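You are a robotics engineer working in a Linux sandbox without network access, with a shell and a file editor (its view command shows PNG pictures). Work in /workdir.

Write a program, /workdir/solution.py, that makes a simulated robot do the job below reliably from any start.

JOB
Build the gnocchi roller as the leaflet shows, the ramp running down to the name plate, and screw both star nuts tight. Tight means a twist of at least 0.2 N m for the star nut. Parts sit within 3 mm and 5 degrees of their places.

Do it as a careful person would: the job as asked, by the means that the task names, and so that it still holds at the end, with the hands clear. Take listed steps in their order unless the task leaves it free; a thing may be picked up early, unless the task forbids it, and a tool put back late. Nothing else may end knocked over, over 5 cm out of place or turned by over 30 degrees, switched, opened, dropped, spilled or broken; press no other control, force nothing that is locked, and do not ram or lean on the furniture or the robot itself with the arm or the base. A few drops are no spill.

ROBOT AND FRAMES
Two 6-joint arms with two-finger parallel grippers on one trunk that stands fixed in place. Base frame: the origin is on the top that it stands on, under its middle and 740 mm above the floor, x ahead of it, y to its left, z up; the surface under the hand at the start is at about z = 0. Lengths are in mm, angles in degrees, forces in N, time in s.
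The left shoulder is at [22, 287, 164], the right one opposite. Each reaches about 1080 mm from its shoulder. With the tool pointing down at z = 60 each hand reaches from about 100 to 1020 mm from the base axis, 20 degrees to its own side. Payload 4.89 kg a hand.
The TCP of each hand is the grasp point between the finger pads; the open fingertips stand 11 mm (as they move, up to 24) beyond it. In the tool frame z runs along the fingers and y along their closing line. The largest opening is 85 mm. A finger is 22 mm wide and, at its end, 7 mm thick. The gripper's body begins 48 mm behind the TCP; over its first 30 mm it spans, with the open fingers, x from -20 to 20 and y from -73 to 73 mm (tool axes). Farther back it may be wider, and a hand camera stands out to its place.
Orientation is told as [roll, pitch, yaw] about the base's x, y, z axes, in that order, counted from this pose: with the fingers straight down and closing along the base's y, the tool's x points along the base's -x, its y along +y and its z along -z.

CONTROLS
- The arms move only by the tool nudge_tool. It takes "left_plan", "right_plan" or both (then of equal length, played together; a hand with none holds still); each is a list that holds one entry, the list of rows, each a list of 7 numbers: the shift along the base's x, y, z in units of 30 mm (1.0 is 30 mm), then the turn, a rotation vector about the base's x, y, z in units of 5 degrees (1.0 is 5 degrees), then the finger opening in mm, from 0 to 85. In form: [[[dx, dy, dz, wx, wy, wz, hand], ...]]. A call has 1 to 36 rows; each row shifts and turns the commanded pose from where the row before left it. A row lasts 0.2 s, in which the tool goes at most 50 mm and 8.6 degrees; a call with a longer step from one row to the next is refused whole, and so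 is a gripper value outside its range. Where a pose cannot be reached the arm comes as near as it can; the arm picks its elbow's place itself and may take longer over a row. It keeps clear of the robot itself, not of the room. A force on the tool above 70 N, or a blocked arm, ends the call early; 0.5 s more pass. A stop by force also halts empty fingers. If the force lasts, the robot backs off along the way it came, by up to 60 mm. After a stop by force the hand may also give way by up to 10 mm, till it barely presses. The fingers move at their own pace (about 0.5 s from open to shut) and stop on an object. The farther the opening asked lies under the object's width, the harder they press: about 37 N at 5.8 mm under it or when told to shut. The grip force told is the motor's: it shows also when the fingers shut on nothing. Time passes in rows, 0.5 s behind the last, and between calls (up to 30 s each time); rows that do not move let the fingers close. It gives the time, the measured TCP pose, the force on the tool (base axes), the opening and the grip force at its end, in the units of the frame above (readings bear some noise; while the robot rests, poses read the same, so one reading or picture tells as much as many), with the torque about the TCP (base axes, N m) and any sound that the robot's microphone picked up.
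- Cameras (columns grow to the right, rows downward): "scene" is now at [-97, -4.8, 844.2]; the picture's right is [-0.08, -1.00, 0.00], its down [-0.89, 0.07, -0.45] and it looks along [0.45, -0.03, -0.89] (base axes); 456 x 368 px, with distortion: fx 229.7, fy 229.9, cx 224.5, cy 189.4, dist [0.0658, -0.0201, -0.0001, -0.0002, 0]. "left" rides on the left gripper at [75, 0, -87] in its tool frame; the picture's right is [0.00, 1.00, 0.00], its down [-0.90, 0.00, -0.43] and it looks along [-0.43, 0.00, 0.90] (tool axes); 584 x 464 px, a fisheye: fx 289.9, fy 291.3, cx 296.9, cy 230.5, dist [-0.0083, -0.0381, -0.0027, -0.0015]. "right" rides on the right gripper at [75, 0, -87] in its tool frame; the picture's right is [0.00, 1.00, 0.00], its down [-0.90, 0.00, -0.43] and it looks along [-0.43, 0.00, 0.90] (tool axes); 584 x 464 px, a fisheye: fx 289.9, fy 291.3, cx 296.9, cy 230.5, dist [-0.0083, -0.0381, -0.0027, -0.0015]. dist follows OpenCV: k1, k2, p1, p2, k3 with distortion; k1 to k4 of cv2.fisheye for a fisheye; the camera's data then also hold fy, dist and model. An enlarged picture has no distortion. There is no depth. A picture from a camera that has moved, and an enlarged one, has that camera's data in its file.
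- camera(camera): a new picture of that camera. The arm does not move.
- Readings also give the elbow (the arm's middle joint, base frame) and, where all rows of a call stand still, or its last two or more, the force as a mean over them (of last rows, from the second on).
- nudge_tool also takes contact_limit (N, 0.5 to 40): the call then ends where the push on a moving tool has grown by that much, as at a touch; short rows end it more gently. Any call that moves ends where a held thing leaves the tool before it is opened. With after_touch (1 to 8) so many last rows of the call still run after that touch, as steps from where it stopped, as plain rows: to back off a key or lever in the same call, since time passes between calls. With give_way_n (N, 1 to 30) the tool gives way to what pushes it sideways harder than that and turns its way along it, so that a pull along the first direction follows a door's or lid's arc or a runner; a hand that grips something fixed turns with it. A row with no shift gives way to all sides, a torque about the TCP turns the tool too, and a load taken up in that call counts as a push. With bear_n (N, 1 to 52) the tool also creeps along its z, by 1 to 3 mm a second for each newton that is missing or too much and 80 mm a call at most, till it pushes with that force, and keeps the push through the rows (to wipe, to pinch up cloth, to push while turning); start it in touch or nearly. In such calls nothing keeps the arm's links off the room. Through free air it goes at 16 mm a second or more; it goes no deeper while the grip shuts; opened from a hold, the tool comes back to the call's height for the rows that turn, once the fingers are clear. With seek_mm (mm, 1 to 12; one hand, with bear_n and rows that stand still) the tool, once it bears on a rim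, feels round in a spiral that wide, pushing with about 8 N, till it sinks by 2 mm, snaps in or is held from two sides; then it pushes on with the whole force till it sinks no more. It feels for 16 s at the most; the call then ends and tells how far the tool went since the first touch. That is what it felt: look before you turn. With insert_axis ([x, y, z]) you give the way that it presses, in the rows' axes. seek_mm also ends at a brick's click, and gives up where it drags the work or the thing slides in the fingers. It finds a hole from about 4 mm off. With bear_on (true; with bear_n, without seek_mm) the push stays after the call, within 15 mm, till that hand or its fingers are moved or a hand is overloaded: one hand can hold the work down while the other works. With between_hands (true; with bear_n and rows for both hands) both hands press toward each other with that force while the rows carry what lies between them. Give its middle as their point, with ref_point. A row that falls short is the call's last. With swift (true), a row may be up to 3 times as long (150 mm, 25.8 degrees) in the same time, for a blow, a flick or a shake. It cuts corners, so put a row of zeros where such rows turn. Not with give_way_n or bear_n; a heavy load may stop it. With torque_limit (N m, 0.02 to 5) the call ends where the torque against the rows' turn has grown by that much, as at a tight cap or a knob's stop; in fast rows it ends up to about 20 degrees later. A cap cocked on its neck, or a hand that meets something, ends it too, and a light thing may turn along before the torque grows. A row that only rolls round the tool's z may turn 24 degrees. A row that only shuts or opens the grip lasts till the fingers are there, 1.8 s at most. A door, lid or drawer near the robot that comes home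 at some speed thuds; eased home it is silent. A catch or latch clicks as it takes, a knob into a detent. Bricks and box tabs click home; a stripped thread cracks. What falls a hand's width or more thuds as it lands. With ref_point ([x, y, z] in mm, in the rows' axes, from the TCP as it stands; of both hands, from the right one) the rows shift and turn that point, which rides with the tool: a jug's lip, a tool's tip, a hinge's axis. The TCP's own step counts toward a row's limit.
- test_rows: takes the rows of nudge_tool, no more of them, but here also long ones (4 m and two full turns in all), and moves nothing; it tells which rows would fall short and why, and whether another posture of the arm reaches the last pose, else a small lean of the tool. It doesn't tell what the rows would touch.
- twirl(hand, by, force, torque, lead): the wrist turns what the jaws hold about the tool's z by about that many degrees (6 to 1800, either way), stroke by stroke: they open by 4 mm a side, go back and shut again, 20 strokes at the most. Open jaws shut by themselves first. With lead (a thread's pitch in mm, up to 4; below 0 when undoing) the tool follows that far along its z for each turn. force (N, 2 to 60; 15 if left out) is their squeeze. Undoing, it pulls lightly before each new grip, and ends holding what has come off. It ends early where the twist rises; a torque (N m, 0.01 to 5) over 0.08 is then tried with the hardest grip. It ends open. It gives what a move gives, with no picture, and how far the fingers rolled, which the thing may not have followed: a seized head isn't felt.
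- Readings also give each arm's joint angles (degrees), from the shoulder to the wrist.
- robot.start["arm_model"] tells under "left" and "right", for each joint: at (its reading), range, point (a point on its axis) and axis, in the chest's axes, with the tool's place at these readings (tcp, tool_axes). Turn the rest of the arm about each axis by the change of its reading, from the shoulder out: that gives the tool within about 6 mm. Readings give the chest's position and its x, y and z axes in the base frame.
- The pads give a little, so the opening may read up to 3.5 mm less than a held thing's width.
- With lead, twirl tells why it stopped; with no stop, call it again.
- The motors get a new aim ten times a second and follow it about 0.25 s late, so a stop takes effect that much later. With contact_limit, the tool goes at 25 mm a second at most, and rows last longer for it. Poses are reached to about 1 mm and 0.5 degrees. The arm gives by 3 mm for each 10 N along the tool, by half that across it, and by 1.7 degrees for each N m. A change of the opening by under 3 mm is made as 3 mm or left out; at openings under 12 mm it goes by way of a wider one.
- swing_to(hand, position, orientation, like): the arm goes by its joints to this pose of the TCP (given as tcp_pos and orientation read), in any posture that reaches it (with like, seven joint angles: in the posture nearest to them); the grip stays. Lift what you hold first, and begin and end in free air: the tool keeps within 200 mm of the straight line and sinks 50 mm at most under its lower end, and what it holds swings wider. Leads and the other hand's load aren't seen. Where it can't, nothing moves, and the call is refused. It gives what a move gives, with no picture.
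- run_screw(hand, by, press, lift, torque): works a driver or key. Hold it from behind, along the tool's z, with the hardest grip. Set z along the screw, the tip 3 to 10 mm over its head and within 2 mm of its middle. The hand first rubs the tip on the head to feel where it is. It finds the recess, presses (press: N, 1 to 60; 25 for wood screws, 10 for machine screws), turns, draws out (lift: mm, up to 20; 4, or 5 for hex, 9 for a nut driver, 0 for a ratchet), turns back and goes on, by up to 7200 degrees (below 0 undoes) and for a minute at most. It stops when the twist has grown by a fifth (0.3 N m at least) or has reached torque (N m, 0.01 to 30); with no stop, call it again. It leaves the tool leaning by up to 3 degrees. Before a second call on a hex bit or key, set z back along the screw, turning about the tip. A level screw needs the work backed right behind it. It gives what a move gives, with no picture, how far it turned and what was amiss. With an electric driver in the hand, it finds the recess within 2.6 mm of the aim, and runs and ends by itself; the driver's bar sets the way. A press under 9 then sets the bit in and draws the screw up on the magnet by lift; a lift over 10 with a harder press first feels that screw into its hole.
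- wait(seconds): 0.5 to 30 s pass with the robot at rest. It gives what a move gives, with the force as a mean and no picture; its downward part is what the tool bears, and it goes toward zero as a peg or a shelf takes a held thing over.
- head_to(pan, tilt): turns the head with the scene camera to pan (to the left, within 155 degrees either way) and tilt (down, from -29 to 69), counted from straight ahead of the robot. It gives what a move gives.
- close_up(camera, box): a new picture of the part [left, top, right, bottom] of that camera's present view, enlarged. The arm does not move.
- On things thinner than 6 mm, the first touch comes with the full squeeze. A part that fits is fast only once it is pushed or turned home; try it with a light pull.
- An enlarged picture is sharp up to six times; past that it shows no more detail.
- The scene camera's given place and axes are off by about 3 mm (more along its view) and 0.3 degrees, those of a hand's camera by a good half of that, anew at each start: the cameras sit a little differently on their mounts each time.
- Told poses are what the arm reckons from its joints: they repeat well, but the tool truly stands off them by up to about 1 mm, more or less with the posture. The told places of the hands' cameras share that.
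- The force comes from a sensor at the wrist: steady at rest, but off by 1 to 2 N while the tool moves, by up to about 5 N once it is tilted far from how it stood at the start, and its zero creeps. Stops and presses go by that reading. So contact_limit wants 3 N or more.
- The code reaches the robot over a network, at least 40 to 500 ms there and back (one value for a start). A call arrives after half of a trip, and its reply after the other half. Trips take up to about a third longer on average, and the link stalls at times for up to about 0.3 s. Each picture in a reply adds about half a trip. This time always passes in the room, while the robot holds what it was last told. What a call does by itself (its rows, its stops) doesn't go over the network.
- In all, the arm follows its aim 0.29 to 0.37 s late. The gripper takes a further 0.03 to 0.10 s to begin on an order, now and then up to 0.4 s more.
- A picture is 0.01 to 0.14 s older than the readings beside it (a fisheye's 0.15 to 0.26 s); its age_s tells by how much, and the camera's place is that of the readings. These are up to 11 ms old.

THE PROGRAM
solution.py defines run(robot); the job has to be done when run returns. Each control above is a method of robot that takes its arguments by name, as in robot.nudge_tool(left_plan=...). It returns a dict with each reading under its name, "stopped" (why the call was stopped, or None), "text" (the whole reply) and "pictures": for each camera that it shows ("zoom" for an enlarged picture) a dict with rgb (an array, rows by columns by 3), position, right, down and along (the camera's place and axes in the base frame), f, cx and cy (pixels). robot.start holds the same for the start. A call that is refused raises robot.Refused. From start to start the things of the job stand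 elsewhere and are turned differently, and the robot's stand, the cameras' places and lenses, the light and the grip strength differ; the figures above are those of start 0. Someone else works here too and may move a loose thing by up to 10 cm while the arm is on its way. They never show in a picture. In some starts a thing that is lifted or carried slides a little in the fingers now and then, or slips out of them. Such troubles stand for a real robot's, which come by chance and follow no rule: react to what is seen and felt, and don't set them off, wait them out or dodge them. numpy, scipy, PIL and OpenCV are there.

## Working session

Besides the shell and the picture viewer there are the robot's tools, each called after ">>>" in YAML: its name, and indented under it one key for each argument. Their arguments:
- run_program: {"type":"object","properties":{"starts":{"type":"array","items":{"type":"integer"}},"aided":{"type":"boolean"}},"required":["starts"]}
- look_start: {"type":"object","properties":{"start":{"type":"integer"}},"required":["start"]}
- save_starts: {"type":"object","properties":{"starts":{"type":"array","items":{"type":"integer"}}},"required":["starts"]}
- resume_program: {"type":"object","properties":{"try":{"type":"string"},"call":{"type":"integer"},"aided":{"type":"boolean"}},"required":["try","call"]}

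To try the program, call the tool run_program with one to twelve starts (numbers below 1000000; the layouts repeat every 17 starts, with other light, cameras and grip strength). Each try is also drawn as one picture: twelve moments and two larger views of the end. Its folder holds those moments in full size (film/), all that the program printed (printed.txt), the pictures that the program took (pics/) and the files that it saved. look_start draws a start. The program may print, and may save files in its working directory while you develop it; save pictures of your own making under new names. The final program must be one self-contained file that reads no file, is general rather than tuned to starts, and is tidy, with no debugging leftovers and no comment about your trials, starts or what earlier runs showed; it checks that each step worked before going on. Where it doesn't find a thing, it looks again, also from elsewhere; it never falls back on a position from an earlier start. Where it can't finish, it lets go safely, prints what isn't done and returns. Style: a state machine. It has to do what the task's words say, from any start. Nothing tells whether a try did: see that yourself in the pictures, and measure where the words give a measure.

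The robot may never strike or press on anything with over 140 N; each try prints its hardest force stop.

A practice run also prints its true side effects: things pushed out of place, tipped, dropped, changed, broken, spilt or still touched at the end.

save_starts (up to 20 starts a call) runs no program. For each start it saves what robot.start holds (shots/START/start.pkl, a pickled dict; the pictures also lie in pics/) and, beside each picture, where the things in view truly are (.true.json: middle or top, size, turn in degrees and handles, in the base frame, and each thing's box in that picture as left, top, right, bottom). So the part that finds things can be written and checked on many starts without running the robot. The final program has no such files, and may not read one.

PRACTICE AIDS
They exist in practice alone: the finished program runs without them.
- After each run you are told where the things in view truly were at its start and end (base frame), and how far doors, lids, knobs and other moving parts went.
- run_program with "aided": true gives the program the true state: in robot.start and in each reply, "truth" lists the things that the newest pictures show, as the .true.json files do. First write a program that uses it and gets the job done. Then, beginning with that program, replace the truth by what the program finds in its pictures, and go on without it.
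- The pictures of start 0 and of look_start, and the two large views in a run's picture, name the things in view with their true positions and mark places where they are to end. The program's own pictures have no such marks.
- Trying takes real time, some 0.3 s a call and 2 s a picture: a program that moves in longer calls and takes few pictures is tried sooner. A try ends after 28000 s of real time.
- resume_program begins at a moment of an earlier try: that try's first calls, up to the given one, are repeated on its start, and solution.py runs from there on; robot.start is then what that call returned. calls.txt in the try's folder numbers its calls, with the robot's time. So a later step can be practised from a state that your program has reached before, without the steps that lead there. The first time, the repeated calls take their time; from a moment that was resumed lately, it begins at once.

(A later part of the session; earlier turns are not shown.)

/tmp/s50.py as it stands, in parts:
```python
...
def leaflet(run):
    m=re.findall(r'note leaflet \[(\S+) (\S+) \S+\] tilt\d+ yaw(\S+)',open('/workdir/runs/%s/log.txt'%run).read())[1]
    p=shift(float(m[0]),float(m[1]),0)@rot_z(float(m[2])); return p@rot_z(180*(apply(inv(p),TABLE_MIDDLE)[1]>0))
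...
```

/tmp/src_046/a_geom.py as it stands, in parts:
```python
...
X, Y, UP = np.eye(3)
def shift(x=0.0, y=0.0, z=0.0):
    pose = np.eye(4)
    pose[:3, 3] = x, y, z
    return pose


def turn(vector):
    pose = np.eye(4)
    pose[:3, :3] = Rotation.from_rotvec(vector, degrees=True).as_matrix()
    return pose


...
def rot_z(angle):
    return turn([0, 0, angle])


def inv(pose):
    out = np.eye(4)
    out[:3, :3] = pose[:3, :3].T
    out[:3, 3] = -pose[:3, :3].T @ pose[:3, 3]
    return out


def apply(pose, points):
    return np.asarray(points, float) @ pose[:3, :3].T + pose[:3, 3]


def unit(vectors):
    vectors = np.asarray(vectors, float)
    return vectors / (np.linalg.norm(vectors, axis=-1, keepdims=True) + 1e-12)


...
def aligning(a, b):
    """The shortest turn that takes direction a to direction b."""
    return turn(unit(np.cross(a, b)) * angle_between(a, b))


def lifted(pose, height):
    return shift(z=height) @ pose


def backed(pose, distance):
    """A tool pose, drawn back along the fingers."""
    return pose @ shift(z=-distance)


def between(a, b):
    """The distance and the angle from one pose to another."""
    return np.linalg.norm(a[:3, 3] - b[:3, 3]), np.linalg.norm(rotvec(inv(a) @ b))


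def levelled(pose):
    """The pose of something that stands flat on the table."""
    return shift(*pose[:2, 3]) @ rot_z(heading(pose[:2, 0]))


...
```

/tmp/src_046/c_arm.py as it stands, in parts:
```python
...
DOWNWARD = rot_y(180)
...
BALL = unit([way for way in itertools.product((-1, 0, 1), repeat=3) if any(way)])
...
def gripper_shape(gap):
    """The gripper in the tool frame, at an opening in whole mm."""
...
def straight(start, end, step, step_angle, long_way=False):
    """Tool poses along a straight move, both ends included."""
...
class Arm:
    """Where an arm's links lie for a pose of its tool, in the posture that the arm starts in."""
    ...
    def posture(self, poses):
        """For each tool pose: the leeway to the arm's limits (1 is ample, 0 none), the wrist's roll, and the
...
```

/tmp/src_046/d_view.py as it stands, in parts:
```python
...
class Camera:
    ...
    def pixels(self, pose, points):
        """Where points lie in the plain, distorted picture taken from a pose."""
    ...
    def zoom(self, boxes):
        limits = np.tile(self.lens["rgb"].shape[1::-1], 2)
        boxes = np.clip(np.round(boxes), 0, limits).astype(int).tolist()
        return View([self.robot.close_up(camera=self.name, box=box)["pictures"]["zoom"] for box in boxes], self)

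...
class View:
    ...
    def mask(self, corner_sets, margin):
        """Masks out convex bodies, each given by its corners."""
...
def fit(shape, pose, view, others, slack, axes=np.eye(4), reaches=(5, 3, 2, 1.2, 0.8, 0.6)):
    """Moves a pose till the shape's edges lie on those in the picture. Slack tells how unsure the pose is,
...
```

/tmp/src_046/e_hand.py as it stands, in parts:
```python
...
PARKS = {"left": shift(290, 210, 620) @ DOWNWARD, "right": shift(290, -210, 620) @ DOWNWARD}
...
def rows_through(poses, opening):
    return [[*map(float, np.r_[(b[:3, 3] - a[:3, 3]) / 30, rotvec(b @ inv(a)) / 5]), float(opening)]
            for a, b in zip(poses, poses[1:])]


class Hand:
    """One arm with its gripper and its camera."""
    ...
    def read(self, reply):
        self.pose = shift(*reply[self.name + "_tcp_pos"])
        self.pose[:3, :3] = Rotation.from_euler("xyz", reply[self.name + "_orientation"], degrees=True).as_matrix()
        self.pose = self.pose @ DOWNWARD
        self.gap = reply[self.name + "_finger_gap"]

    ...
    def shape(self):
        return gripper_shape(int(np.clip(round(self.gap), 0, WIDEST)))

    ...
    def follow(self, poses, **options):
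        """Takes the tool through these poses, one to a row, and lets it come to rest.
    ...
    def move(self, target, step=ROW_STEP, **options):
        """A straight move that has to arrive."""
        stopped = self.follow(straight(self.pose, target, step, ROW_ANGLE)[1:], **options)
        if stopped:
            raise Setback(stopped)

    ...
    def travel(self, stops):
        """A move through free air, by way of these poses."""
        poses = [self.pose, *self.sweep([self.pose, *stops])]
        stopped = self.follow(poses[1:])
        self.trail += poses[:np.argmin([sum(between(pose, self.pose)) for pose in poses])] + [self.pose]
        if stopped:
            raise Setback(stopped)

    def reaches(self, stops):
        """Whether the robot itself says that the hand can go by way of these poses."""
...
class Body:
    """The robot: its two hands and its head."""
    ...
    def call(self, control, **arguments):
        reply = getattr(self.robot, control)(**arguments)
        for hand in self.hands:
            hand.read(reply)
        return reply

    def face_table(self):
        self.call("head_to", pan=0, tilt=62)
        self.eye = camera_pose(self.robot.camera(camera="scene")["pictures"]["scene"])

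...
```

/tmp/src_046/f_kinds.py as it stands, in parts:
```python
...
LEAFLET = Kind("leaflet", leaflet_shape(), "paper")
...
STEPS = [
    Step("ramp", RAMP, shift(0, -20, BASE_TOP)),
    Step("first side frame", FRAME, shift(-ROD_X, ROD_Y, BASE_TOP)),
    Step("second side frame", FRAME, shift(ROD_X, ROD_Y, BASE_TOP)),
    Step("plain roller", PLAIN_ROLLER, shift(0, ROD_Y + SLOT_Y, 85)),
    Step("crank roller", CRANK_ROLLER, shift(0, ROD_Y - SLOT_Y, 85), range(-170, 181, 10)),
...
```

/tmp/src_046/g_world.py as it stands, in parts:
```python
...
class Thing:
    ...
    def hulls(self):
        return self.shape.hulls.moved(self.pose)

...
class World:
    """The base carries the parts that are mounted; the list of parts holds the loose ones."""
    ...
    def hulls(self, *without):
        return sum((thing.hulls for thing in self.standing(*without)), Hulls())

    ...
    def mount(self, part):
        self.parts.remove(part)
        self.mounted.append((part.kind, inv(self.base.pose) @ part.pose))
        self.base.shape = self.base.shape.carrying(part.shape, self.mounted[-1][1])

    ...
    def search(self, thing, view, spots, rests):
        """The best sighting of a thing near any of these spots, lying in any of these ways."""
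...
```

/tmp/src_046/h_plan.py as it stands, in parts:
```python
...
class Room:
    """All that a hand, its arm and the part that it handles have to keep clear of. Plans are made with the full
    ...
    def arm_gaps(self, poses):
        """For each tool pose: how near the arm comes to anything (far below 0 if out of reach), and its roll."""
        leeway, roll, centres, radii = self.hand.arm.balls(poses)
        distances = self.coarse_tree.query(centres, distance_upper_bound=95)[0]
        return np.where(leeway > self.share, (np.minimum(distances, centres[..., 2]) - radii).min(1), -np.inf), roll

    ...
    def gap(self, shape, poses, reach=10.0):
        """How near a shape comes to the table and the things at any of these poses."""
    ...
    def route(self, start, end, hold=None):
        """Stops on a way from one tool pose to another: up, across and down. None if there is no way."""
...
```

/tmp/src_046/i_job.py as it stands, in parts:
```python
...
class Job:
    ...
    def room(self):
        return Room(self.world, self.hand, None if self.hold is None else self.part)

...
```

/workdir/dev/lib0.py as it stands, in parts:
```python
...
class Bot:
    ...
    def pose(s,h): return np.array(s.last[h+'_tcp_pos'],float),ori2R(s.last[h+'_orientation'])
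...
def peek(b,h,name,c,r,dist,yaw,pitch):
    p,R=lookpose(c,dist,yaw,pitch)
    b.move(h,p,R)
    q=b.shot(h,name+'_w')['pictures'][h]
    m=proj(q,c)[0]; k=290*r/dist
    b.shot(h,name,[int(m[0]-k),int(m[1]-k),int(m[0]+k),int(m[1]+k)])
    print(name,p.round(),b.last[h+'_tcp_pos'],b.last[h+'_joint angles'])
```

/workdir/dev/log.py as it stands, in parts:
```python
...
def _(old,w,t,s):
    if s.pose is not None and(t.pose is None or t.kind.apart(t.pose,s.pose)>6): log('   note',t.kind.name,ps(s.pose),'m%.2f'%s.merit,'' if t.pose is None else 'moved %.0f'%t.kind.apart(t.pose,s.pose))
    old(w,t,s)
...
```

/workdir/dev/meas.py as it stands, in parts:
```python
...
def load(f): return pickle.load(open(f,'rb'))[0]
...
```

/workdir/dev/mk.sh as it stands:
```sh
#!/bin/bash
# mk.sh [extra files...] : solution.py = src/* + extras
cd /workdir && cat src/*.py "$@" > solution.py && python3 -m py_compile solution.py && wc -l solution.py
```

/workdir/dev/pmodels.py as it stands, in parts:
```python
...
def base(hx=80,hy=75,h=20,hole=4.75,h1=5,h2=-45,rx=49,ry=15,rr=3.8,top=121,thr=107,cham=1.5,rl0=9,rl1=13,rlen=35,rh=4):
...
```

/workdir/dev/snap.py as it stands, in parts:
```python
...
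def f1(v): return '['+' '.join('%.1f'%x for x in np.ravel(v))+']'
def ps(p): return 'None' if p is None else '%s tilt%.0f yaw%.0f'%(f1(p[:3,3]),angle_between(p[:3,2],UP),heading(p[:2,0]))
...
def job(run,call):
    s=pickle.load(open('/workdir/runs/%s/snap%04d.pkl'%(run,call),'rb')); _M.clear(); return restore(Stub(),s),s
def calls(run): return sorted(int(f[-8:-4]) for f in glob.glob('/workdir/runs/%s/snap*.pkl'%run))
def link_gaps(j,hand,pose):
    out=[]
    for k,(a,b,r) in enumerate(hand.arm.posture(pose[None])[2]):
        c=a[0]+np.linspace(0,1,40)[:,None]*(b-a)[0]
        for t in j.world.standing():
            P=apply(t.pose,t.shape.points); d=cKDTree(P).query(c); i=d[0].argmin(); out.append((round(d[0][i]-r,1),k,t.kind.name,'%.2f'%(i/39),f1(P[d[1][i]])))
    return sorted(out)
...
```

View /workdir/view/a.png

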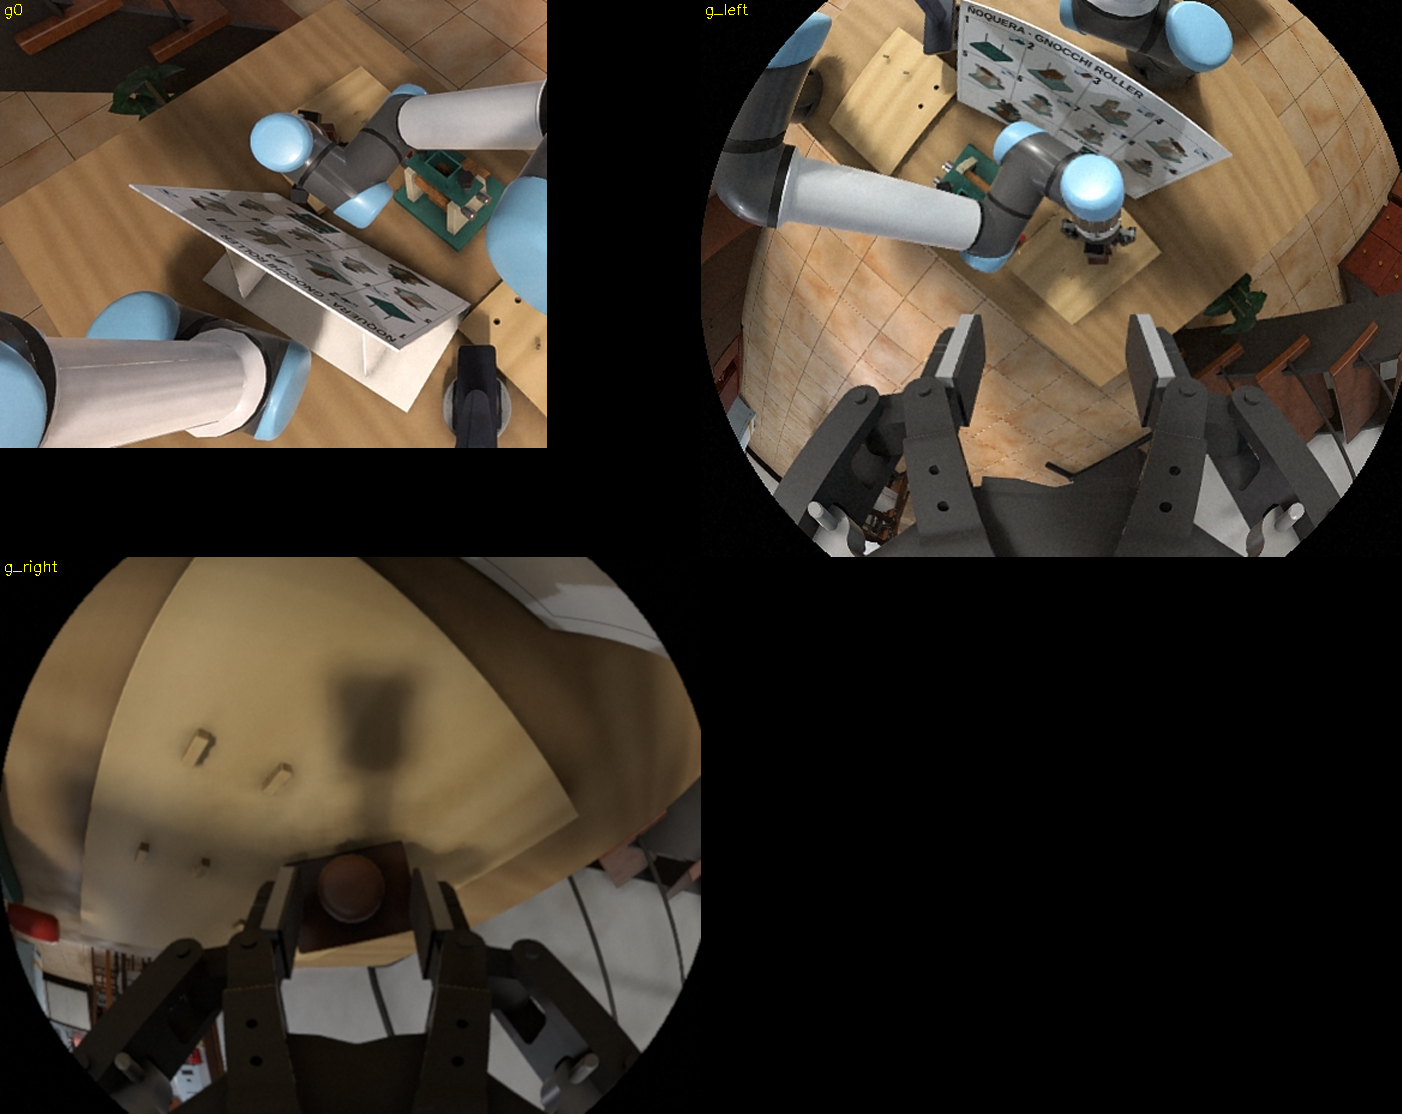

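```bash
cd /workdir && export OMP_NUM_THREADS=1 OPENBLAS_NUM_THREADS=1 && cat > /tmp/fa.py <<'EOF'
exec(open('/workdir/dev/snap.py').read())
run='043_start87'
j,s=job(run,calls(run)[-8]); h=j.body.hands[1]
st=pickle.load(open('/workdir/runs/048_start104/st.pkl','rb')); h.read(st)
print(ps(j.world.base.pose),[k.name for k,p in j.world.mounted])
for g in link_gaps(j,h,h.pose)[:5]: print(g)
for a,b,r in h.arm.posture(h.pose[None])[2]: print(f1(a),f1(b),r)
r=Room(j.world,h); print(r.arm_gaps(h.pose[None]), r.arm_gaps(backed(h.pose,-5)[None]))
print(h.arm.root,h.arm.offset,h.arm.upper,h.arm.fore)
print(st.get('arm_model',{}).get('right'))
print(s['start']['arm_model']['right'])
EOF
python3 /tmp/fa.py; grep -h "leant" runs/*/log.txt runs/*/printed.txt | sort | uniq -c | cut -c1-200; ls runs/048_start104/pics
```

```text
[364.1 44.3 0.2] tilt0 yaw49 ['ramp', 'side frame', 'side frame', 'plain roller', 'crank roller', 'hopper', 'star nut', 'star nut']
(np.float64(21.4), 4, 'base', '0.00', '[391.0 102.7 150.1]')
(np.float64(24.8), 3, 'base', '1.00', '[382.9 104.3 150.2]')
(np.float64(62.8), 5, 'leaflet', '0.00', '[181.7 220.5 159.4]')
(np.float64(65.4), 4, 'leaflet', '1.00', '[188.7 235.7 162.1]')
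(np.float64(84.2), 6, 'leaflet', '1.00', '[259.4 329.0 136.4]')
[27.3 -400.4 164.1] [-75.5 -338.4 164.1] 60
[-58.4 -348.7 164.1] [102.9 -81.4 452.6] 50
[198.0 -138.8 452.6] [95.2 -76.8 452.6] 56
[215.1 -149.1 452.6] [375.4 116.8 213.3] 40
[392.5 106.5 213.3] [266.7 182.4 213.3] 42
[262.0 174.7 208.9] [313.1 259.3 257.4] 42
[302.2 256.4 273.9] [351.1 269.5 199.5] 42
(array([22.98]), array([-59.75])) (array([18.79]), array([-59.6]))
[  59.8 -420.   164.1] 134.10244 425.04105752223563 391.98466354381395
{'at': [4.61, -4.52, 0.0, 102.74, 98.25, 89.97, 4.63], 'range': [[-170.0, 170.0], [-95.0, 112.0], [0.0, 0.0], [2.0, 164.0], [-66.0, 273.0], [-170.0, 170.0], [-175.0, 175.0]], 'point': [[60.0, -420.0, 0.0], [48.9, -282.4, 0.0], [48.9, -282.4, 0.0], [26.1, -415.7, 423.7], [412.8, -384.5, 367.6], [402.6, -257.9, 367.6], [502.3, -249.8, 267.7]], 'axis': [[0.0, 0.0, 1.0], [-0.0804, 0.9968, 0.0], [0.0, 0.0, 0.0], [-0.0804, 0.9968, 0.0], [0.0804, -0.9968, 0.0], [-0.9968, -0.0804, -0.0004], [0.0003, 0.0006, -1.0]], 'slides': [False, False, False, False, False, False, False], 'tcp': [502.3, -249.7, 125.6], 'tool_axes': [[-1.0, 0.0003, -0.0003], [0.0003, 1.0, 0.0006], [0.0003, 0.0006, -1.0]]}
{'at': [-7.0, -0.96, 0.0, 92.73, 91.86, 89.93, -6.99], 'range': [[-170.0, 170.0], [-95.0, 112.0], [0.0, 0.0], [2.0, 164.0], [-66.0, 273.0], [-170.0, 170.0], [-175.0, 175.0]], 'point': [[60.0, -420.0, 0.0], [76.8, -283.0, 0.0], [76.8, -283.0, 0.0], [53.8, -412.2, 425.0], [442.7, -459.9, 412.9], [458.2, -333.9, 412.9], [557.6, -346.0, 313.1]], 'axis': [[0.0, 0.0, 1.0], [0.1219, 0.9925, 0.0], [0.0, 0.0, 0.0], [0.1219, 0.9925, 0.0], [-0.1219, -0.9925, 0.0], [-0.9925, 0.1219, -0.0016], [0.0018, 0.0011, -1.0]], 'slides': [False, False, False, False, False, False, False], 'tcp': [557.8, -345.8, 171.0],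 'tool_axes': [[-1.0, 0.0002, -0.0018], [0.0002, 1.0, 0.0011], [0.0018, 0.0011, -1.0]]}
      1     ! nudge_tool  {'right hand out of reach, approached as far as the arm can': 'row 1 (row 1: joint 3 at its end (1 is at the shoulder); short by 23.0 mm and 0.0 degrees)', 'the right forearm
      1     ! nudge_tool  {'right hand out of reach, approached as far as the arm can': 'row 1 (row 1: joint 3 at its end (1 is at the shoulder); short by 26.0 mm and 0.0 degrees)', 'the right forearm
      1     ! nudge_tool  {'right hand out of reach, approached as far as the arm can': 'row 1 (row 1: joint 3 at its end (1 is at the shoulder); short by 27.0 mm and 0.0 degrees)', 'the right forearm
      1     ! nudge_tool  {'right hand out of reach, approached as far as the arm can': 'row 1 (row 1: joint 3 at its end (1 is at the shoulder); short by 27.0 mm and 0.0 degrees)', 'the right forearm
      1     ! nudge_tool  {'right hand out of reach, approached as far as the arm can': 'row 1 (row 1: joint 3 at its end (1 is at the shoulder); short by 28.0 mm and 0.0 degrees)', 'the right forearm
      1     ! nudge_tool  {'right hand out of reach, approached as far as the arm can': 'row 1 (row 1: joint 3 at its end (1 is at the shoulder); short by 30.0 mm and 0.0 degrees)', 'the right forearm
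      1     ! nudge_tool  {'right hand out of reach, approached as far as the arm can': 'row 1 (row 1: joint 3 at its end (1 is at the shoulder); short by 30.0 mm and 0.0 degrees)', 'the right upper a
      1     ! nudge_tool  {'right hand out of reach, approached as far as the arm can': 'row 1 (row 1: joint 3 at its end (1 is at the shoulder); short by 31.0 mm and 0.0 degrees)', 'the right forearm
      1     ! nudge_tool  {'right hand out of reach, approached as far as the arm can': 'row 1 (row 1: joint 3 at its end (1 is at the shoulder); short by 32.0 mm and 0.0 degrees)', 'the right upper a
      1     ! nudge_tool  {'right hand out of reach, approached as far as the arm can': 'row 1 (row 1: joint 3 at its end (1 is at the shoulder); short by 32.0 mm and 0.0 degrees)', 'the right upper a
      1     ! nudge_tool  {'right hand out of reach, approached as far as the arm can': 'row 1 (row 1: the arm is stretched; short by 34.0 mm and 0.0 degrees)', 'the right upper arm leant on something
      1     ! nudge_tool  {'right hand out of reach, approached as far as the arm can': 'row 1 (row 1: the arm would meet the other arm; short by 33.0 mm and 0.0 degrees)', 'the right upper arm leant 
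      1     ! nudge_tool  {'right hand out of reach, approached as far as the arm can': 'row 1 (row 1: the arm would meet the other arm; short by 4.0 mm and 0.0 degrees)', 'the right upper arm leant o
      1     ! nudge_tool  {'right hand out of reach, approached as far as the arm can': 'row 1 (row 1: the arm would meet the other arm; short by 4.0 mm and 0.0 degrees)', 'the right upper arm leant o
      1     ! nudge_tool  {'right hand out of reach, approached as far as the arm can': 'row 1 (row 1: the arm would meet the other arm; short by 5.0 mm and 0.0 degrees)', 'the right upper arm leant o
      1     ! nudge_tool  {'right hand out of reach, approached as far as the arm can': 'row 1 (row 1: the arm would meet the other arm; short by 5.0 mm and 0.0 degrees)', 'the right upper arm leant o
      1     ! nudge_tool  {'right hand out of reach, approached as far as the arm can': 'row 2 (row 2: joint 3 at its end (1 is at the shoulder); short by 6.0 mm and 0.0 degrees)', 'the right forearm 
      1     ! nudge_tool  {'right hand out of reach, approached as far as the arm can': 'row 2 (row 2: joint 3 at its end (1 is at the shoulder); short by 6.0 mm and 0.0 degrees)', 'the right forearm 
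      1     ! nudge_tool  {'right hand out of reach, approached as far as the arm can': 'row 2 (row 2: joint 3 at its end (1 is at the shoulder); short by 6.0 mm and 0.0 degrees)', 'the right upper ar
      1     ! nudge_tool  {'right hand out of reach, approached as far as the arm can': 'row 2 (row 2: joint 3 at its end (1 is at the shoulder); short by 7.0 mm and 0.0 degrees)', 'the right forearm 
      1     ! nudge_tool  {'right hand out of reach, approached as far as the arm can': 'row 2 (row 2: joint 3 at its end (1 is at the shoulder); short by 7.0 mm and 0.0 degrees)', 'the right forearm 
      1     ! nudge_tool  {'right hand out of reach, approached as far as the arm can': 'row 2 (row 2: joint 3 at its end (1 is at the shoulder); short by 7.0 mm and 0.0 degrees)', 'the right forearm 
      1     ! nudge_tool  {'right hand out of reach, approached as far as the arm can': 'row 2 (row 2: joint 3 at its end (1 is at the shoulder); short by 7.0 mm and 0.0 degrees)', 'the right forearm 
      1     ! nudge_tool  {'right hand out of reach, approached as far as the arm can': 'row 2 (row 2: joint 3 at its end (1 is at the shoulder); short by 7.0 mm and 0.0 degrees)', 'the right upper ar
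      1     ! nudge_tool  {'the left upper arm leant on something, up to 5 N': ''}
      1     ! nudge_tool  {'the left upper arm leant on something, up to 5 N': ''} [497.4 32.0 122.2] F [2.3 0.5 0.7] T [-0.05, 0.11, 0.07] gap 53.6
      1     ! nudge_tool  {'the right forearm leant on something, up to 16 N': '', 'hardest press of base, trunk or arm so far': '79 N', 'stops so far': 9} [190.8 334.6 315.2] F [-0.2 0.9 -0.1] T [-0.
      1     ! nudge_tool  {'the right forearm leant on something, up to 31 N': '', 'hardest press of base, trunk or arm so far': '79 N', 'stops so far': 9} [188.7 331.8 326.2] F [0.1 0.2 -0.7] T [-0.0
      1     ! nudge_tool  {'the right forearm leant on something, up to 35 N': '', 'hardest press of base, trunk or arm so far': '79 N', 'stops so far': 9} [188.0 330.6 331.3] F [-0.4 -0.1 0.0] T [0.0
      1     ! nudge_tool  {'the right forearm leant on something, up to 43 N': '', 'hardest press of base, trunk or arm so far': '79 N', 'stops so far': 9} [183.5 324.8 355.1] F [0.4 1.0 -0.4] T [-0.1
      1     ! nudge_tool  {'the right forearm leant on something, up to 43 N': '', 'hardest press of base, trunk or arm so far': '79 N', 'stops so far': 9} [186.4 329.2 336.9] F [1.0 0.5 -0.1] T [-0.0
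      1     ! nudge_tool  {'the right forearm leant on something, up to 45 N': '', 'hardest press of base, trunk or arm so far': '79 N', 'stops so far': 9} [185.3 327.3 346.4] F [0.9 1.0 -0.4] T [-0.1
      1     ! nudge_tool  {'the right upper arm leant on something, up to 11 N': ''} [361.1 -15.5 193.1] F [1.1 -1.0 -1.6] T [0.12, 0.01, -0.16] gap 35.2
      1     ! nudge_tool  {'the right upper arm leant on something, up to 13 N': ''} [362.5 -15.6 192.4] F [1.1 -1.2 -1.9] T [0.1, 0.04, -0.18] gap 35.2
      1     ! nudge_tool  {'the right upper arm leant on something, up to 13 N': ''} [362.6 -15.0 193.3] F [0.9 -1.0 -1.9] T [0.07, 0.02, -0.15] gap 35.2
      1     ! nudge_tool  {'the right upper arm leant on something, up to 25 N': '', 'hardest press of base, trunk or arm so far': '79 N', 'stops so far': 9} [189.2 333.2 320.7] F [0.7 1.3 -1.3] T [-0
      1     ! nudge_tool  {'the right upper arm leant on something, up to 25 N': ''} [362.5 -15.1 140.5] F [1.3 -0.9 -1.6] T [0.1, 0.03, -0.16] gap 35.2
      1     ! nudge_tool  {'the right upper arm leant on something, up to 33 N': '', 'hardest press of base, trunk or arm so far': '35 N'} [362.0 -15.1 133.1] F [1.0 -1.3 -1.3] T [0.15, -0.04, -0.15] 
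      1     ! nudge_tool  {'the right upper arm leant on something, up to 34 N': '', 'hardest press of base, trunk or arm so far': '35 N'} [363.1 -15.3 133.0] F [1.6 -1.4 -1.7] T [0.14, 0.04, -0.21] g
      1     ! nudge_tool  {'the right upper arm leant on something, up to 35 N': '', 'hardest press of base, trunk or arm so far': '35 N'} [362.1 -14.7 133.2] F [1.7 -1.6 -1.5] T [0.16, 0.03, -0.24] g
      1     ! nudge_tool  {'the right upper arm leant on something, up to 35 N': '', 'hardest press of base, trunk or arm so far': '35 N'} [363.0 -15.2 133.0] F [1.3 -1.7 -1.8] T [0.15, 0.03, -0.22] g
      1     ! nudge_tool  {'the right upper arm leant on something, up to 39 N': '', 'hardest press of base, trunk or arm so far': '72 N', 'stops so far': 2} [196.3 340.5 270.6] F [0.8 0.4 -0.4] T [-0
      1     ! nudge_tool  {'the right upper arm leant on something, up to 57 N': '', 'hardest press of base, trunk or arm so far': '57 N'} [362.1 -13.5 93.7] F [1.3 -1.3 0.8] T [0.14, -0.01, -0.19] ga
      1     ! nudge_tool  {'the right upper arm leant on something, up to 57 N': '', 'hardest press of base, trunk or arm so far': '57 N'} [362.1 -14.1 92.5] F [0.7 -0.2 6.1] T [0.2, 0.1, -0.18] gap 3
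      1     ! nudge_tool  {'the right upper arm leant on something, up to 62 N': '', 'hardest press of base, trunk or arm so far': '79 N', 'stops so far': 4} [195.2 340.0 291.5] F [-0.6 0.9 -0.4] T [-
      1     ! nudge_tool  {'the right upper arm leant on something, up to 65 N': '', 'hardest press of base, trunk or arm so far': '73 N', 'stops so far': 2} [290.1 -210.3 619.4] F [-0.5 0.3 -0.1] T [
      1     ! nudge_tool  {'the right upper arm leant on something, up to 66 N': '', 'hardest press of base, trunk or arm so far': '72 N', 'stops so far': 3} [195.7 340.3 281.3] F [-0.7 1.1 -0.1] T [-
      1     ! nudge_tool  {'the right upper arm leant on something, up to 66 N': '', 'hardest press of base, trunk or arm so far': '73 N', 'stops so far': 1} [370.0 -6.0 101.1] F [1.3 -1.5 0.1] T [0.0
      1     ! nudge_tool  {'the right upper arm leant on something, up to 67 N': '', 'hardest press of base, trunk or arm so far': '79 N', 'stops so far': 9} [191.1 335.4 311.8] F [0.4 1.3 -0.2] T [-0
      1     ! nudge_tool row 1 (left hand): the arm was blocked (hand on the other arm) {'right hand out of reach, approached as far as the arm can': 'row 1 (row 1: the arm would meet the other arm; s
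      1     ! nudge_tool row 1 (right hand): the arm was blocked (forearm on the other arm) {'right hand out of reach, approached as far as the arm can': 'row 1 (row 1: joint 3 at its end (1 is at the
      1     ! nudge_tool row 1 (right hand): the arm was blocked (forearm on the other arm) {'the right upper arm leant on something, up to 66 N': '', 'hardest press of base, trunk or arm so far': '79
      1     ! nudge_tool row 1 (right hand): the arm was blocked (forearm on the other arm) {'the right upper arm leant on something, up to 72 N': '', 'hardest press of base, trunk or arm so far': '79
      1     ! nudge_tool row 1 (right hand): the arm was blocked (upper arm on something outside) {'the right upper arm leant on something, up to 80 N': '', 'hardest press of base, trunk or arm so far
      1     ! nudge_tool row 11 (right hand): the arm was blocked (upper arm on something outside) {'the right upper arm leant on something, up to 75 N': '', 'hardest press of base, trunk or arm so fa
      1     ! nudge_tool row 12 (right hand): touch {'the right forearm leant on something, up to 8 N': '', 'stops so far': '1, the hardest at 70 N'} [323.4 23.3 48.6] F [-0.4 0.0 1.5] T [0.02, 0.08, 
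      1     ! nudge_tool row 12 (right hand): touch {'the right forearm leant on something, up to 9 N': ''} [323.8 24.9 48.6] F [-1.3 -0.1 1.9] T [0.04, -0.04, -0.02] gap 44.3
      1     ! nudge_tool row 2 (right hand): the arm was blocked (forearm on the other arm) {'right hand out of reach, approached as far as the arm can': 'row 1 (row 1: joint 3 at its end (1 is at the
      1     ! nudge_tool row 2 (right hand): the arm was blocked (upper arm on something outside) {'right hand out of reach, approached as far as the arm can': 'row 1 (row 1: the arm is stretched; sho
      1     ! nudge_tool row 3 (right hand): the arm was blocked (upper arm on something outside) {'right hand out of reach, approached as far as the arm can': "row 2 (row 2: the arm would meet the ro
      1     ! nudge_tool row 4 (right hand): the arm was blocked (upper arm on something outside) {'the right upper arm leant on something, up to 73 N': '', 'hardest press of base, trunk or arm so far
      1     ! nudge_tool row 5 (right hand): the arm was blocked (upper arm on something outside) {'the right upper arm leant on something, up to 74 N': '', 'hardest press of base, trunk or arm so far
      1     ! nudge_tool row 9 (left hand): the arm was blocked {'the left upper arm leant on something, up to 23 N': '', 'stops so far': 1}
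      1 Setback in GRASP: the fingers did not get round the part: the arm leant on something, up to 17 N
      1 the right forearm leant on something, up to 17 N
592_zoom.json
592_zoom.png
593_scene.json
593_scene.png
594_left.json
594_left.png
595_right.json
595_right.png
```

```bash
cd /workdir && grep -l "forearm leant on something, up to [89] N" runs/*/log.txt; cat > /tmp/peek.py <<'EOF'


def run(robot):
    import pickle
    st=dict(robot.start); st['pictures']={c:robot.camera(camera=c)['pictures'][c] for c in ('scene','left','right')}
    class R:
        start=st; Refused=robot.Refused
        def __getattr__(s,n): return getattr(robot,n)
    body=Body(R()); h=body.hands[1]; h.opening=42
    base=shift(364.1,44.3,0)@rot_z(49)
    pts=np.concatenate([apply(base@s.place,s.kind.shape.points) for s in STEPS[:-1]])
    h.move(lifted(h.pose,90))
    ahead=unit([375.4-215.1,116.8+149.1,0]); side=np.cross(UP,ahead); nut=apply(base@STEPS[7].place,[0,0,42])
    def end(p): return h.arm.posture(p[None])[2][3][1][0]
    def pose_for(w):
        p=aligning(h.pose[:3,2],unit(ahead-0.7*UP))@h.pose; p[:3,3]=h.pose[:3,3]
        for _ in range(30): p=shift(*0.7*(w-end(p)))@p
        return p
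    out=[]
    for a,s in [(0,0),(0,-30),(0,-60),(0,-95),(0,30),(0,55),(35,0),(70,0),(110,0),(-30,0),(-50,0),(70,-35)]:
        w=nut+a*ahead+s*side
        h.move(pose_for(np.r_[end(h.pose)[:2],152+95])); h.move(pose_for(w+95*UP))
        hit=None
        for z in np.arange(80,-20,-3.0):
            p=pose_for(w+z*UP)
            r=body.call('nudge_tool',right_plan=[rows_through([*straight(h.pose,p,8,5),p],42)])
            hit=re.search(r'the right [a-z ]* leant on something, up to \d+ N',r['text']) or r['stopped']
            links=h.arm.posture(h.pose[None])[2]
            g=[cKDTree(pts).query(A[0]+np.linspace(0,1,80)[:,None]*(B-A)[0])[0].min() for A,B,_ in links[3:6]]
            if hit or min(g)<30: break
        print(a,s,np.round(end(h.pose)-nut,1),np.round(g,1),hit and hit[0],flush=True); out.append((a,s,h.pose,bool(hit)))
    pickle.dump(out,open('probe.pkl','wb'))
    h.move(lifted(h.pose,90))
EOF
dev/mk.sh /tmp/peek.py
```

```text
runs/019_start40/log.txt
2596 solution.py
```

>>> resume_program:
  try: "047_start104"
  call: 537
  aided: true

```text
start 104: the program crashed; ended at 1304 s after 4 calls; force stops 0; side effects: none; picture: runs/049_start104/film.png
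truly, at the start (base frame, mm): gnocchi roller base middle [364.0, 45.0, 61.0], turned 49.0 degrees; ridged ramp middle [148.0, -50.0, 28.0], turned -135.0 degrees; side frame middle [39.0, -145.0, 59.0], turned 45.0 degrees; side frame middle [88.0, -95.0, 59.0], turned 45.0 degrees; plain roller middle [424.0, 247.0, 34.0], turned 134.0 degrees; crank roller middle [514.0, 286.0, 30.0], turned 134.0 degrees; hopper middle [138.0, -248.0, 33.0], turned 41.0 degrees; dough pusher middle [519.0, 151.0, 46.0], turned 44.0 degrees; star nut middle [257.0, -146.0, 37.0], turned 45.0 degrees; star nut middle [615.0, 258.0, 37.0], turned 44.0 degrees; roller board middle [502.0, 267.0, 10.0], turned 44.0 degrees; gnocchi roller leaflet middle [184.0, 239.0, 133.0], turned 60.0 degrees
truly, at the end (base frame, mm): gnocchi roller base middle [364.0, 44.0, 61.0], turned 49.0 degrees; ridged ramp middle [379.0, 32.0, 32.0], turned 49.0 degrees; side frame middle [385.0, 91.0, 63.0], turned 49.0 degrees; side frame middle [320.0, 17.0, 63.0], turned 49.0 degrees; plain roller middle [338.0, 66.0, 85.0], turned -131.0 degrees; crank roller middle [383.0, 61.0, 67.0], turned 49.0 degrees; hopper middle [352.0, 54.0, 122.0], turned 49.0 degrees; dough pusher middle [475.0, 296.0, 36.0], turned -90.0 degrees; star nut middle [320.0, 17.0, 131.0], turned 34.0 degrees; star nut middle [385.0, 91.0, 131.0], turned 35.0 degrees; roller board middle [502.0, 267.0, 10.0], turned 44.0 degrees; gnocchi roller leaflet middle [184.0, 240.0, 133.0], turned 60.0 degrees
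Traceback (most recent call last):
  File "solution.py", line 2575, in run
    h.move(lifted(h.pose,90))
    ~~~~~~^^^^^^^^^^^^^^^^^^^
  File "solution.py", line 967, in move
    raise Setback(stopped)
<run_path>.Setback: the arm leant on something, up to 17 N
```

```bash
cd /workdir && cp /tmp/solution_047.py solution.py
```

```text
(no output)
```

```bash
cd /workdir && python3 - <<'EOF'
s=open('/tmp/peek.py').read()
s=s.replace("    h.move(lifted(h.pose,90))\n    ahead","    Hand.move=lambda h,t: h.follow(straight(h.pose,t,25,7)[1:])\n    h.move(lifted(h.pose,90))\n    ahead")
open('/tmp/peek.py','w').write(s)
EOF
dev/mk.sh /tmp/peek.py
```

```text
2597 solution.py
```

>>> resume_program:
  try: "047_start104"
  call: 537
  aided: true

```text
start 104: the program ran to its end; ended at 1530 s after 180 calls; force stops 0; side effects: none; picture: runs/050_start104/film.png
truly, at the start (base frame, mm): gnocchi roller base middle [364.0, 45.0, 61.0], turned 49.0 degrees; ridged ramp middle [148.0, -50.0, 28.0], turned -135.0 degrees; side frame middle [39.0, -145.0, 59.0], turned 45.0 degrees; side frame middle [88.0, -95.0, 59.0], turned 45.0 degrees; plain roller middle [424.0, 247.0, 34.0], turned 134.0 degrees; crank roller middle [514.0, 286.0, 30.0], turned 134.0 degrees; hopper middle [138.0, -248.0, 33.0], turned 41.0 degrees; dough pusher middle [519.0, 151.0, 46.0], turned 44.0 degrees; star nut middle [257.0, -146.0, 37.0], turned 45.0 degrees; star nut middle [615.0, 258.0, 37.0], turned 44.0 degrees; roller board middle [502.0, 267.0, 10.0], turned 44.0 degrees; gnocchi roller leaflet middle [184.0, 239.0, 133.0], turned 60.0 degrees
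truly, at the end (base frame, mm): gnocchi roller base middle [364.0, 44.0, 61.0], turned 49.0 degrees; ridged ramp middle [379.0, 32.0, 32.0], turned 49.0 degrees; side frame middle [386.0, 91.0, 63.0], turned 49.0 degrees; side frame middle [320.0, 17.0, 63.0], turned 49.0 degrees; plain roller middle [339.0, 66.0, 85.0], turned -131.0 degrees; crank roller middle [383.0, 61.0, 67.0], turned 48.0 degrees; hopper middle [353.0, 54.0, 122.0], turned 49.0 degrees; dough pusher middle [475.0, 296.0, 36.0], turned -90.0 degrees; star nut middle [320.0, 17.0, 131.0], turned 33.0 degrees; star nut middle [385.0, 91.0, 131.0], turned 34.0 degrees; roller board middle [502.0, 267.0, 10.0], turned 44.0 degrees; gnocchi roller leaflet middle [169.0, 252.0, 133.0], turned 64.0 degrees
0 0 [ 0.1  0.5 64.5] [ 64.5  64.5 127.4] the right forearm leant on something, up to 31 N
0 -30 [ 25.8 -15.3  61.9] [ 64.4  61.9 100.3] the right forearm leant on something, up to 11 N
0 -60 [ 52.  -31.8  39.2] [62.3 39.2 62.8] the right forearm leant on something, up to 19 N
0 -95 [ 80.9 -49.6  57.8] [100.5  58.   54.5] the right forearm leant on something, up to 28 N
0 30 [-26.   15.3  61.7] [ 64.2  61.7 150.5] the right forearm leant on something, up to 29 N
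0 55 [-48.1  30.   43.9] [ 62.3  50.3 166.9] the right forearm leant on something, up to 17 N
35 0 [18.7 29.3 56.2] [ 60.2  60.2 127.6] the right forearm leant on something, up to 27 N
70 0 [35.8 60.7 31.2] [ 58.1  65.2 127.8] the right forearm leant on something, up to 12 N
110 0 [56.6 94.1  6.1] [ 54.7  95.4 138.3] the right forearm leant on something, up to 22 N
-30 0 [-15.8 -25.4  64.3] [ 66.4  66.4 123. ] the right forearm leant on something, up to 23 N
-50 0 [-25.9 -41.3  57.8] [ 67.8  67.6 117.2] the right forearm leant on something, up to 21 N
70 -35 [67.1 41.8 16.7] [55.  62.2 99.6] the right forearm leant on something, up to 6 N
```

```bash
cd /workdir && cp /tmp/solution_047.py solution.py
```

```text
(no output)
```

```bash
cd /workdir && cat > dev/probe.py <<'EOF'


def run(robot):
    import pickle,time
    st=dict(robot.start); st['pictures']={c:robot.camera(camera=c)['pictures'][c] for c in ('scene','left','right')}
    class R:
        start=st; Refused=robot.Refused
        def __getattr__(s,n): return getattr(robot,n)
    body=Body(R()); h=body.hands[1]; h.opening=42; w=World(); rng=np.random.default_rng(1)
    def truth():
        T={t['name']:t for t in robot.camera(camera='scene')['truth']+robot.camera(camera='left')['truth']}
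        for thing,n in ((w.base,'gnocchi roller base'),(w.leaflet,'gnocchi roller leaflet')):
            if n in T: thing.pose=shift(*T[n]['centre'][:2])@rot_z(T[n]['yaw'])
    truth()
    for s,p in zip(STEPS,list(w.parts)): p.pose=w.base.pose@s.place; w.mount(p)
    thin=Arm.posture
    def fat(s,p):
        a,b,L=thin(s,p); return a,b,[(x,y,r+(22 if k>2 else 12)) for k,(x,y,r) in enumerate(L)]
    Arm.posture=fat
    def gaps(p,tree):
        return np.array([tree.query(A[0]+np.linspace(0,1,30)[:,None]*(B-A)[0])[0].min()-r for A,B,r in thin(h.arm,p[None])[2]])
    out=[]; t0=time.time()
    for n,k in enumerate([3,4,5,5,6,5]*9+[1,1,2,1]*5):
        if time.time()-t0>1800: break
        pts=np.r_[apply(w.base.pose,w.base.shape.points),apply(w.leaflet.pose,LEAFLET.shape.points)]; tree=cKDTree(pts); room=Room(w,h); found=None
        ltree=cKDTree(apply(w.leaflet.pose,LEAFLET.shape.points))
        for _ in range(250):
            p=shift(450,0,150)@turn(rot_z(rng.uniform(0,360))[:3,0]*(rng.uniform(35,85) if k>2 else rng.uniform(0,40)))@rot_z(rng.uniform(0,90))@DOWNWARD
            d=-UP
            if k>2:
                goal=apply(w.base.pose,[0,15,171+90])+np.r_[rng.uniform(-55,55,2),0]; u=rng.uniform(0.55,1) if k==3 else rng.choice([0,.5,1,1]) if k<6 else rng.choice([0,.5,1])
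                for _ in range(12):
                    A,B,r=thin(h.arm,p[None])[2][k]; p=shift(*0.7*(goal-A[0]-u*(B-A)[0]))@p
            else:
                p[:3,3]=rng.uniform([100,-200,150],[800,400,450]); d=unit(rng.normal(size=3))
            P=[shift(*d*x)@p for x in np.arange(-40,130,3.0)]
            if k<3 and not(gaps(P[0],tree)[k]>32 and gaps(P[-1],tree)[k]<0): continue
            G=np.array([gaps(q,tree) for q in P]); G[:,0]=99; m=G.min(1)
            if m[0]<32 or m.min()>0: continue
            i1=np.argmax(m<=0); i0=np.flatnonzero(m[:i1]>32)[-1]; P=P[i0:i1+1]
            if G[i1,k]>3 or (k>4 and G[i1,3]<25) or (k<3 and G[i1,3:].min()<30) or (k>2 and gaps(P[-1],ltree)[1:].min()<30): continue
            if thin(h.arm,np.array(P))[0].min()<0.5 or room.gap(gripper_shape(42),[P[0],P[-1]],25.)<15 or P[-1][2,3]<60: continue
            stops=room.route(h.pose,P[0]) or (lambda a,b: a and b and a+b)(room.route(h.pose,PARKS['right']),room.route(PARKS['right'],P[0]))
            if stops and h.reaches(stops+[P[-1]]): found=stops,P,m[i0:i1+1]; break
        if not found: print(n,k,'none'); continue
        try: h.travel(found[0])
        except Setback as e: print('travel',e); truth(); continue
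        hit=None; before=w.leaflet.pose; last=99
        for p,m in zip(*found[1:]):
            if m>last-2.2 or m>28: continue
            last=m
            r=body.call('nudge_tool',right_plan=[rows_through([*straight(h.pose,p,8,5),p],42)])
            hit=re.search(r'the right [a-z ]* leant on something, up to \d+ N',r['text']); hit=hit and hit[0][10:].replace('leant on something, up to ','') or r['stopped'] or (np.linalg.norm(r['right_wrist_force'])>9 and 'tool')
            if hit: break
        truth(); moved=max(between(before,w.leaflet.pose))
        pts=np.r_[apply(w.base.pose,w.base.shape.points),apply(w.leaflet.pose,LEAFLET.shape.points)]
        print(n,k,np.round(gaps(h.pose,cKDTree(pts))).astype(int),hit,'moved %.0f'%moved if moved>0.1 else '',flush=True,file=open('probe.txt','a'))
        out.append((k,h.pose,hit,moved,w.base.pose,w.leaflet.pose,[(a[0],b[0],r) for a,b,r in thin(h.arm,h.pose[None])[2]])); pickle.dump(out,open('probe.pkl','wb'))
        h.follow(straight(h.pose,found[1][0],15,5)[1:])
EOF
dev/mk.sh dev/probe.py; python3 - <<'EOF'
exec(open('/workdir/dev/snap.py').read())
j,s=job('043_start87',calls('043_start87')[4]); print(ps(j.world.leaflet.pose))
EOF
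```

```text
2622 solution.py
[185.3 239.0 -1.0] tilt0 yaw60
```

>>> resume_program:
  try: "047_start102"
  call: 424
  aided: true

```text
start 102: the program crashed; ended at 978 s after 5 calls; force stops 0; side effects: none; picture: runs/051_start102/film.png
truly, at the start (base frame, mm): gnocchi roller base middle [361.0, -35.0, 61.0], turned 135.0 degrees; ridged ramp middle [474.0, -205.0, 28.0], turned -45.0 degrees; side frame middle [569.0, -314.0, 59.0], turned 135.0 degrees; side frame middle [520.0, -265.0, 59.0], turned 135.0 degrees; plain roller middle [192.0, 65.0, 34.0], turned -128.0 degrees; crank roller middle [141.0, 149.0, 30.0], turned -128.0 degrees; hopper middle [651.0, -177.0, 33.0], turned 135.0 degrees; dough pusher middle [325.0, 124.0, 30.0], turned 177.0 degrees; star nut middle [547.0, -78.0, 29.0], turned -175.0 degrees; star nut middle [156.0, 253.0, 37.0], turned 142.0 degrees; gnocchi roller leaflet middle [158.0, -244.0, 133.0], turned 134.0 degrees; side frame board middle [566.0, -212.0, 19.0], turned 135.0 degrees
truly, at the end (base frame, mm): gnocchi roller base middle [360.0, -35.0, 61.0], turned 135.0 degrees; ridged ramp middle [374.0, -22.0, 32.0], turned 134.0 degrees; side frame middle [315.0, -11.0, 63.0], turned 135.0 degrees; side frame middle [384.0, -80.0, 63.0], turned 135.0 degrees; plain roller middle [337.0, -59.0, 85.0], turned 135.0 degrees; crank roller middle [348.0, -12.0, 68.0], turned 135.0 degrees; hopper middle [350.0, -46.0, 122.0], turned 135.0 degrees; dough pusher middle [351.0, -46.0, 141.0], turned 135.0 degrees; star nut middle [315.0, -11.0, 131.0], turned 107.0 degrees; star nut middle [384.0, -81.0, 131.0], turned 111.0 degrees
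Traceback (most recent call last):
  File "solution.py", line 2588, in run
    pts=np.r_[apply(w.base.pose,w.base.shape.points),apply(w.leaflet.pose,LEAFLET.shape.points)]; tree=cKDTree(pts); room=Room(w,h); found=None
                                                     ~~~~~^^^^^^^^^^^^^^^^^^^^^^^^^^^^^^^^^^^^^
  File "solution.py", line 60, in apply
    return np.asarray(points, float) @ pose[:3, :3].T + pose[:3, 3]
                                       ~~~~^^^^^^^^
TypeError: 'NoneType' object is not subscriptable
```

```bash
cd /workdir && cp /tmp/solution_047.py solution.py; cat runs/051_start102/probe.txt | tr -s ' ' | cut -c1-90
```

```text
cat: runs/051_start102/probe.txt: No such file or directory
```

```bash
cd /workdir && python3 - <<'EOF'
s=open('dev/probe.py').read()
a=s.index("    def truth():"); b=s.index("    for s,p in zip(STEPS")
s=s[:a]+'''    w.base.pose=shift(360.3,-35)@rot_z(135); L0=shift(158,-244)@rot_z(134); w.leaflet.pose=L0; body.face_table(); seen=[L0]
    def truth():
        q=body.camera.pixels(body.eye,w.leaflet.corners); v=body.camera.zoom([np.r_[q.min(0)-8,q.max(0)+8]])
        for x in body.hands: v.mask([np.r_[a+r*BALL,b+r*BALL] for a,b,r in x.arm.posture(x.pose[None])[2]],5)
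        seen.append(levelled(fit(LEAFLET.shape,seen[-1],v,w.hulls(w.leaflet),[4,4,0.5,0.2,0.2,2]).pose))
        w.leaflet.pose=seen[-1]@inv(seen[1])@L0
    truth()
'''+s[b:]
s=s.replace("moved>0.1","moved>0.7")
open('dev/probe.py','w').write(s)
EOF
dev/mk.sh dev/probe.py
```

```text
2624 solution.py
```

>>> resume_program:
  try: "047_start102"
  call: 424
  aided: true

```text
start 102: the program ran to its end; ended at 2521 s after 870 calls; force stops 0; side effects: none; picture: runs/052_start102/film.png
truly, at the start (base frame, mm): gnocchi roller base middle [361.0, -35.0, 61.0], turned 135.0 degrees; ridged ramp middle [474.0, -205.0, 28.0], turned -45.0 degrees; side frame middle [569.0, -314.0, 59.0], turned 135.0 degrees; side frame middle [520.0, -265.0, 59.0], turned 135.0 degrees; plain roller middle [192.0, 65.0, 34.0], turned -128.0 degrees; crank roller middle [141.0, 149.0, 30.0], turned -128.0 degrees; hopper middle [651.0, -177.0, 33.0], turned 135.0 degrees; dough pusher middle [325.0, 124.0, 30.0], turned 177.0 degrees; star nut middle [547.0, -78.0, 29.0], turned -175.0 degrees; star nut middle [156.0, 253.0, 37.0], turned 142.0 degrees; gnocchi roller leaflet middle [158.0, -244.0, 133.0], turned 134.0 degrees; side frame board middle [566.0, -212.0, 19.0], turned 135.0 degrees
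truly, at the end (base frame, mm): gnocchi roller base middle [360.0, -35.0, 61.0], turned 135.0 degrees; ridged ramp middle [374.0, -22.0, 32.0], turned 134.0 degrees; side frame middle [315.0, -11.0, 63.0], turned 135.0 degrees; side frame middle [384.0, -80.0, 63.0], turned 135.0 degrees; plain roller middle [337.0, -58.0, 85.0], turned 135.0 degrees; crank roller middle [348.0, -12.0, 68.0], turned 135.0 degrees; hopper middle [350.0, -45.0, 122.0], turned 134.0 degrees; dough pusher middle [351.0, -45.0, 141.0], turned 134.0 degrees; star nut middle [315.0, -11.0, 131.0], turned 107.0 degrees; star nut middle [384.0, -81.0, 131.0], turned 111.0 degrees; roller board middle [162.0, 140.0, 10.0], turned 142.0 degrees
3 5 none
12 3 none
18 3 none
30 3 none
56 2 none
60 2 none
62 1 none
64 2 none
68 2 none
72 2 none
```

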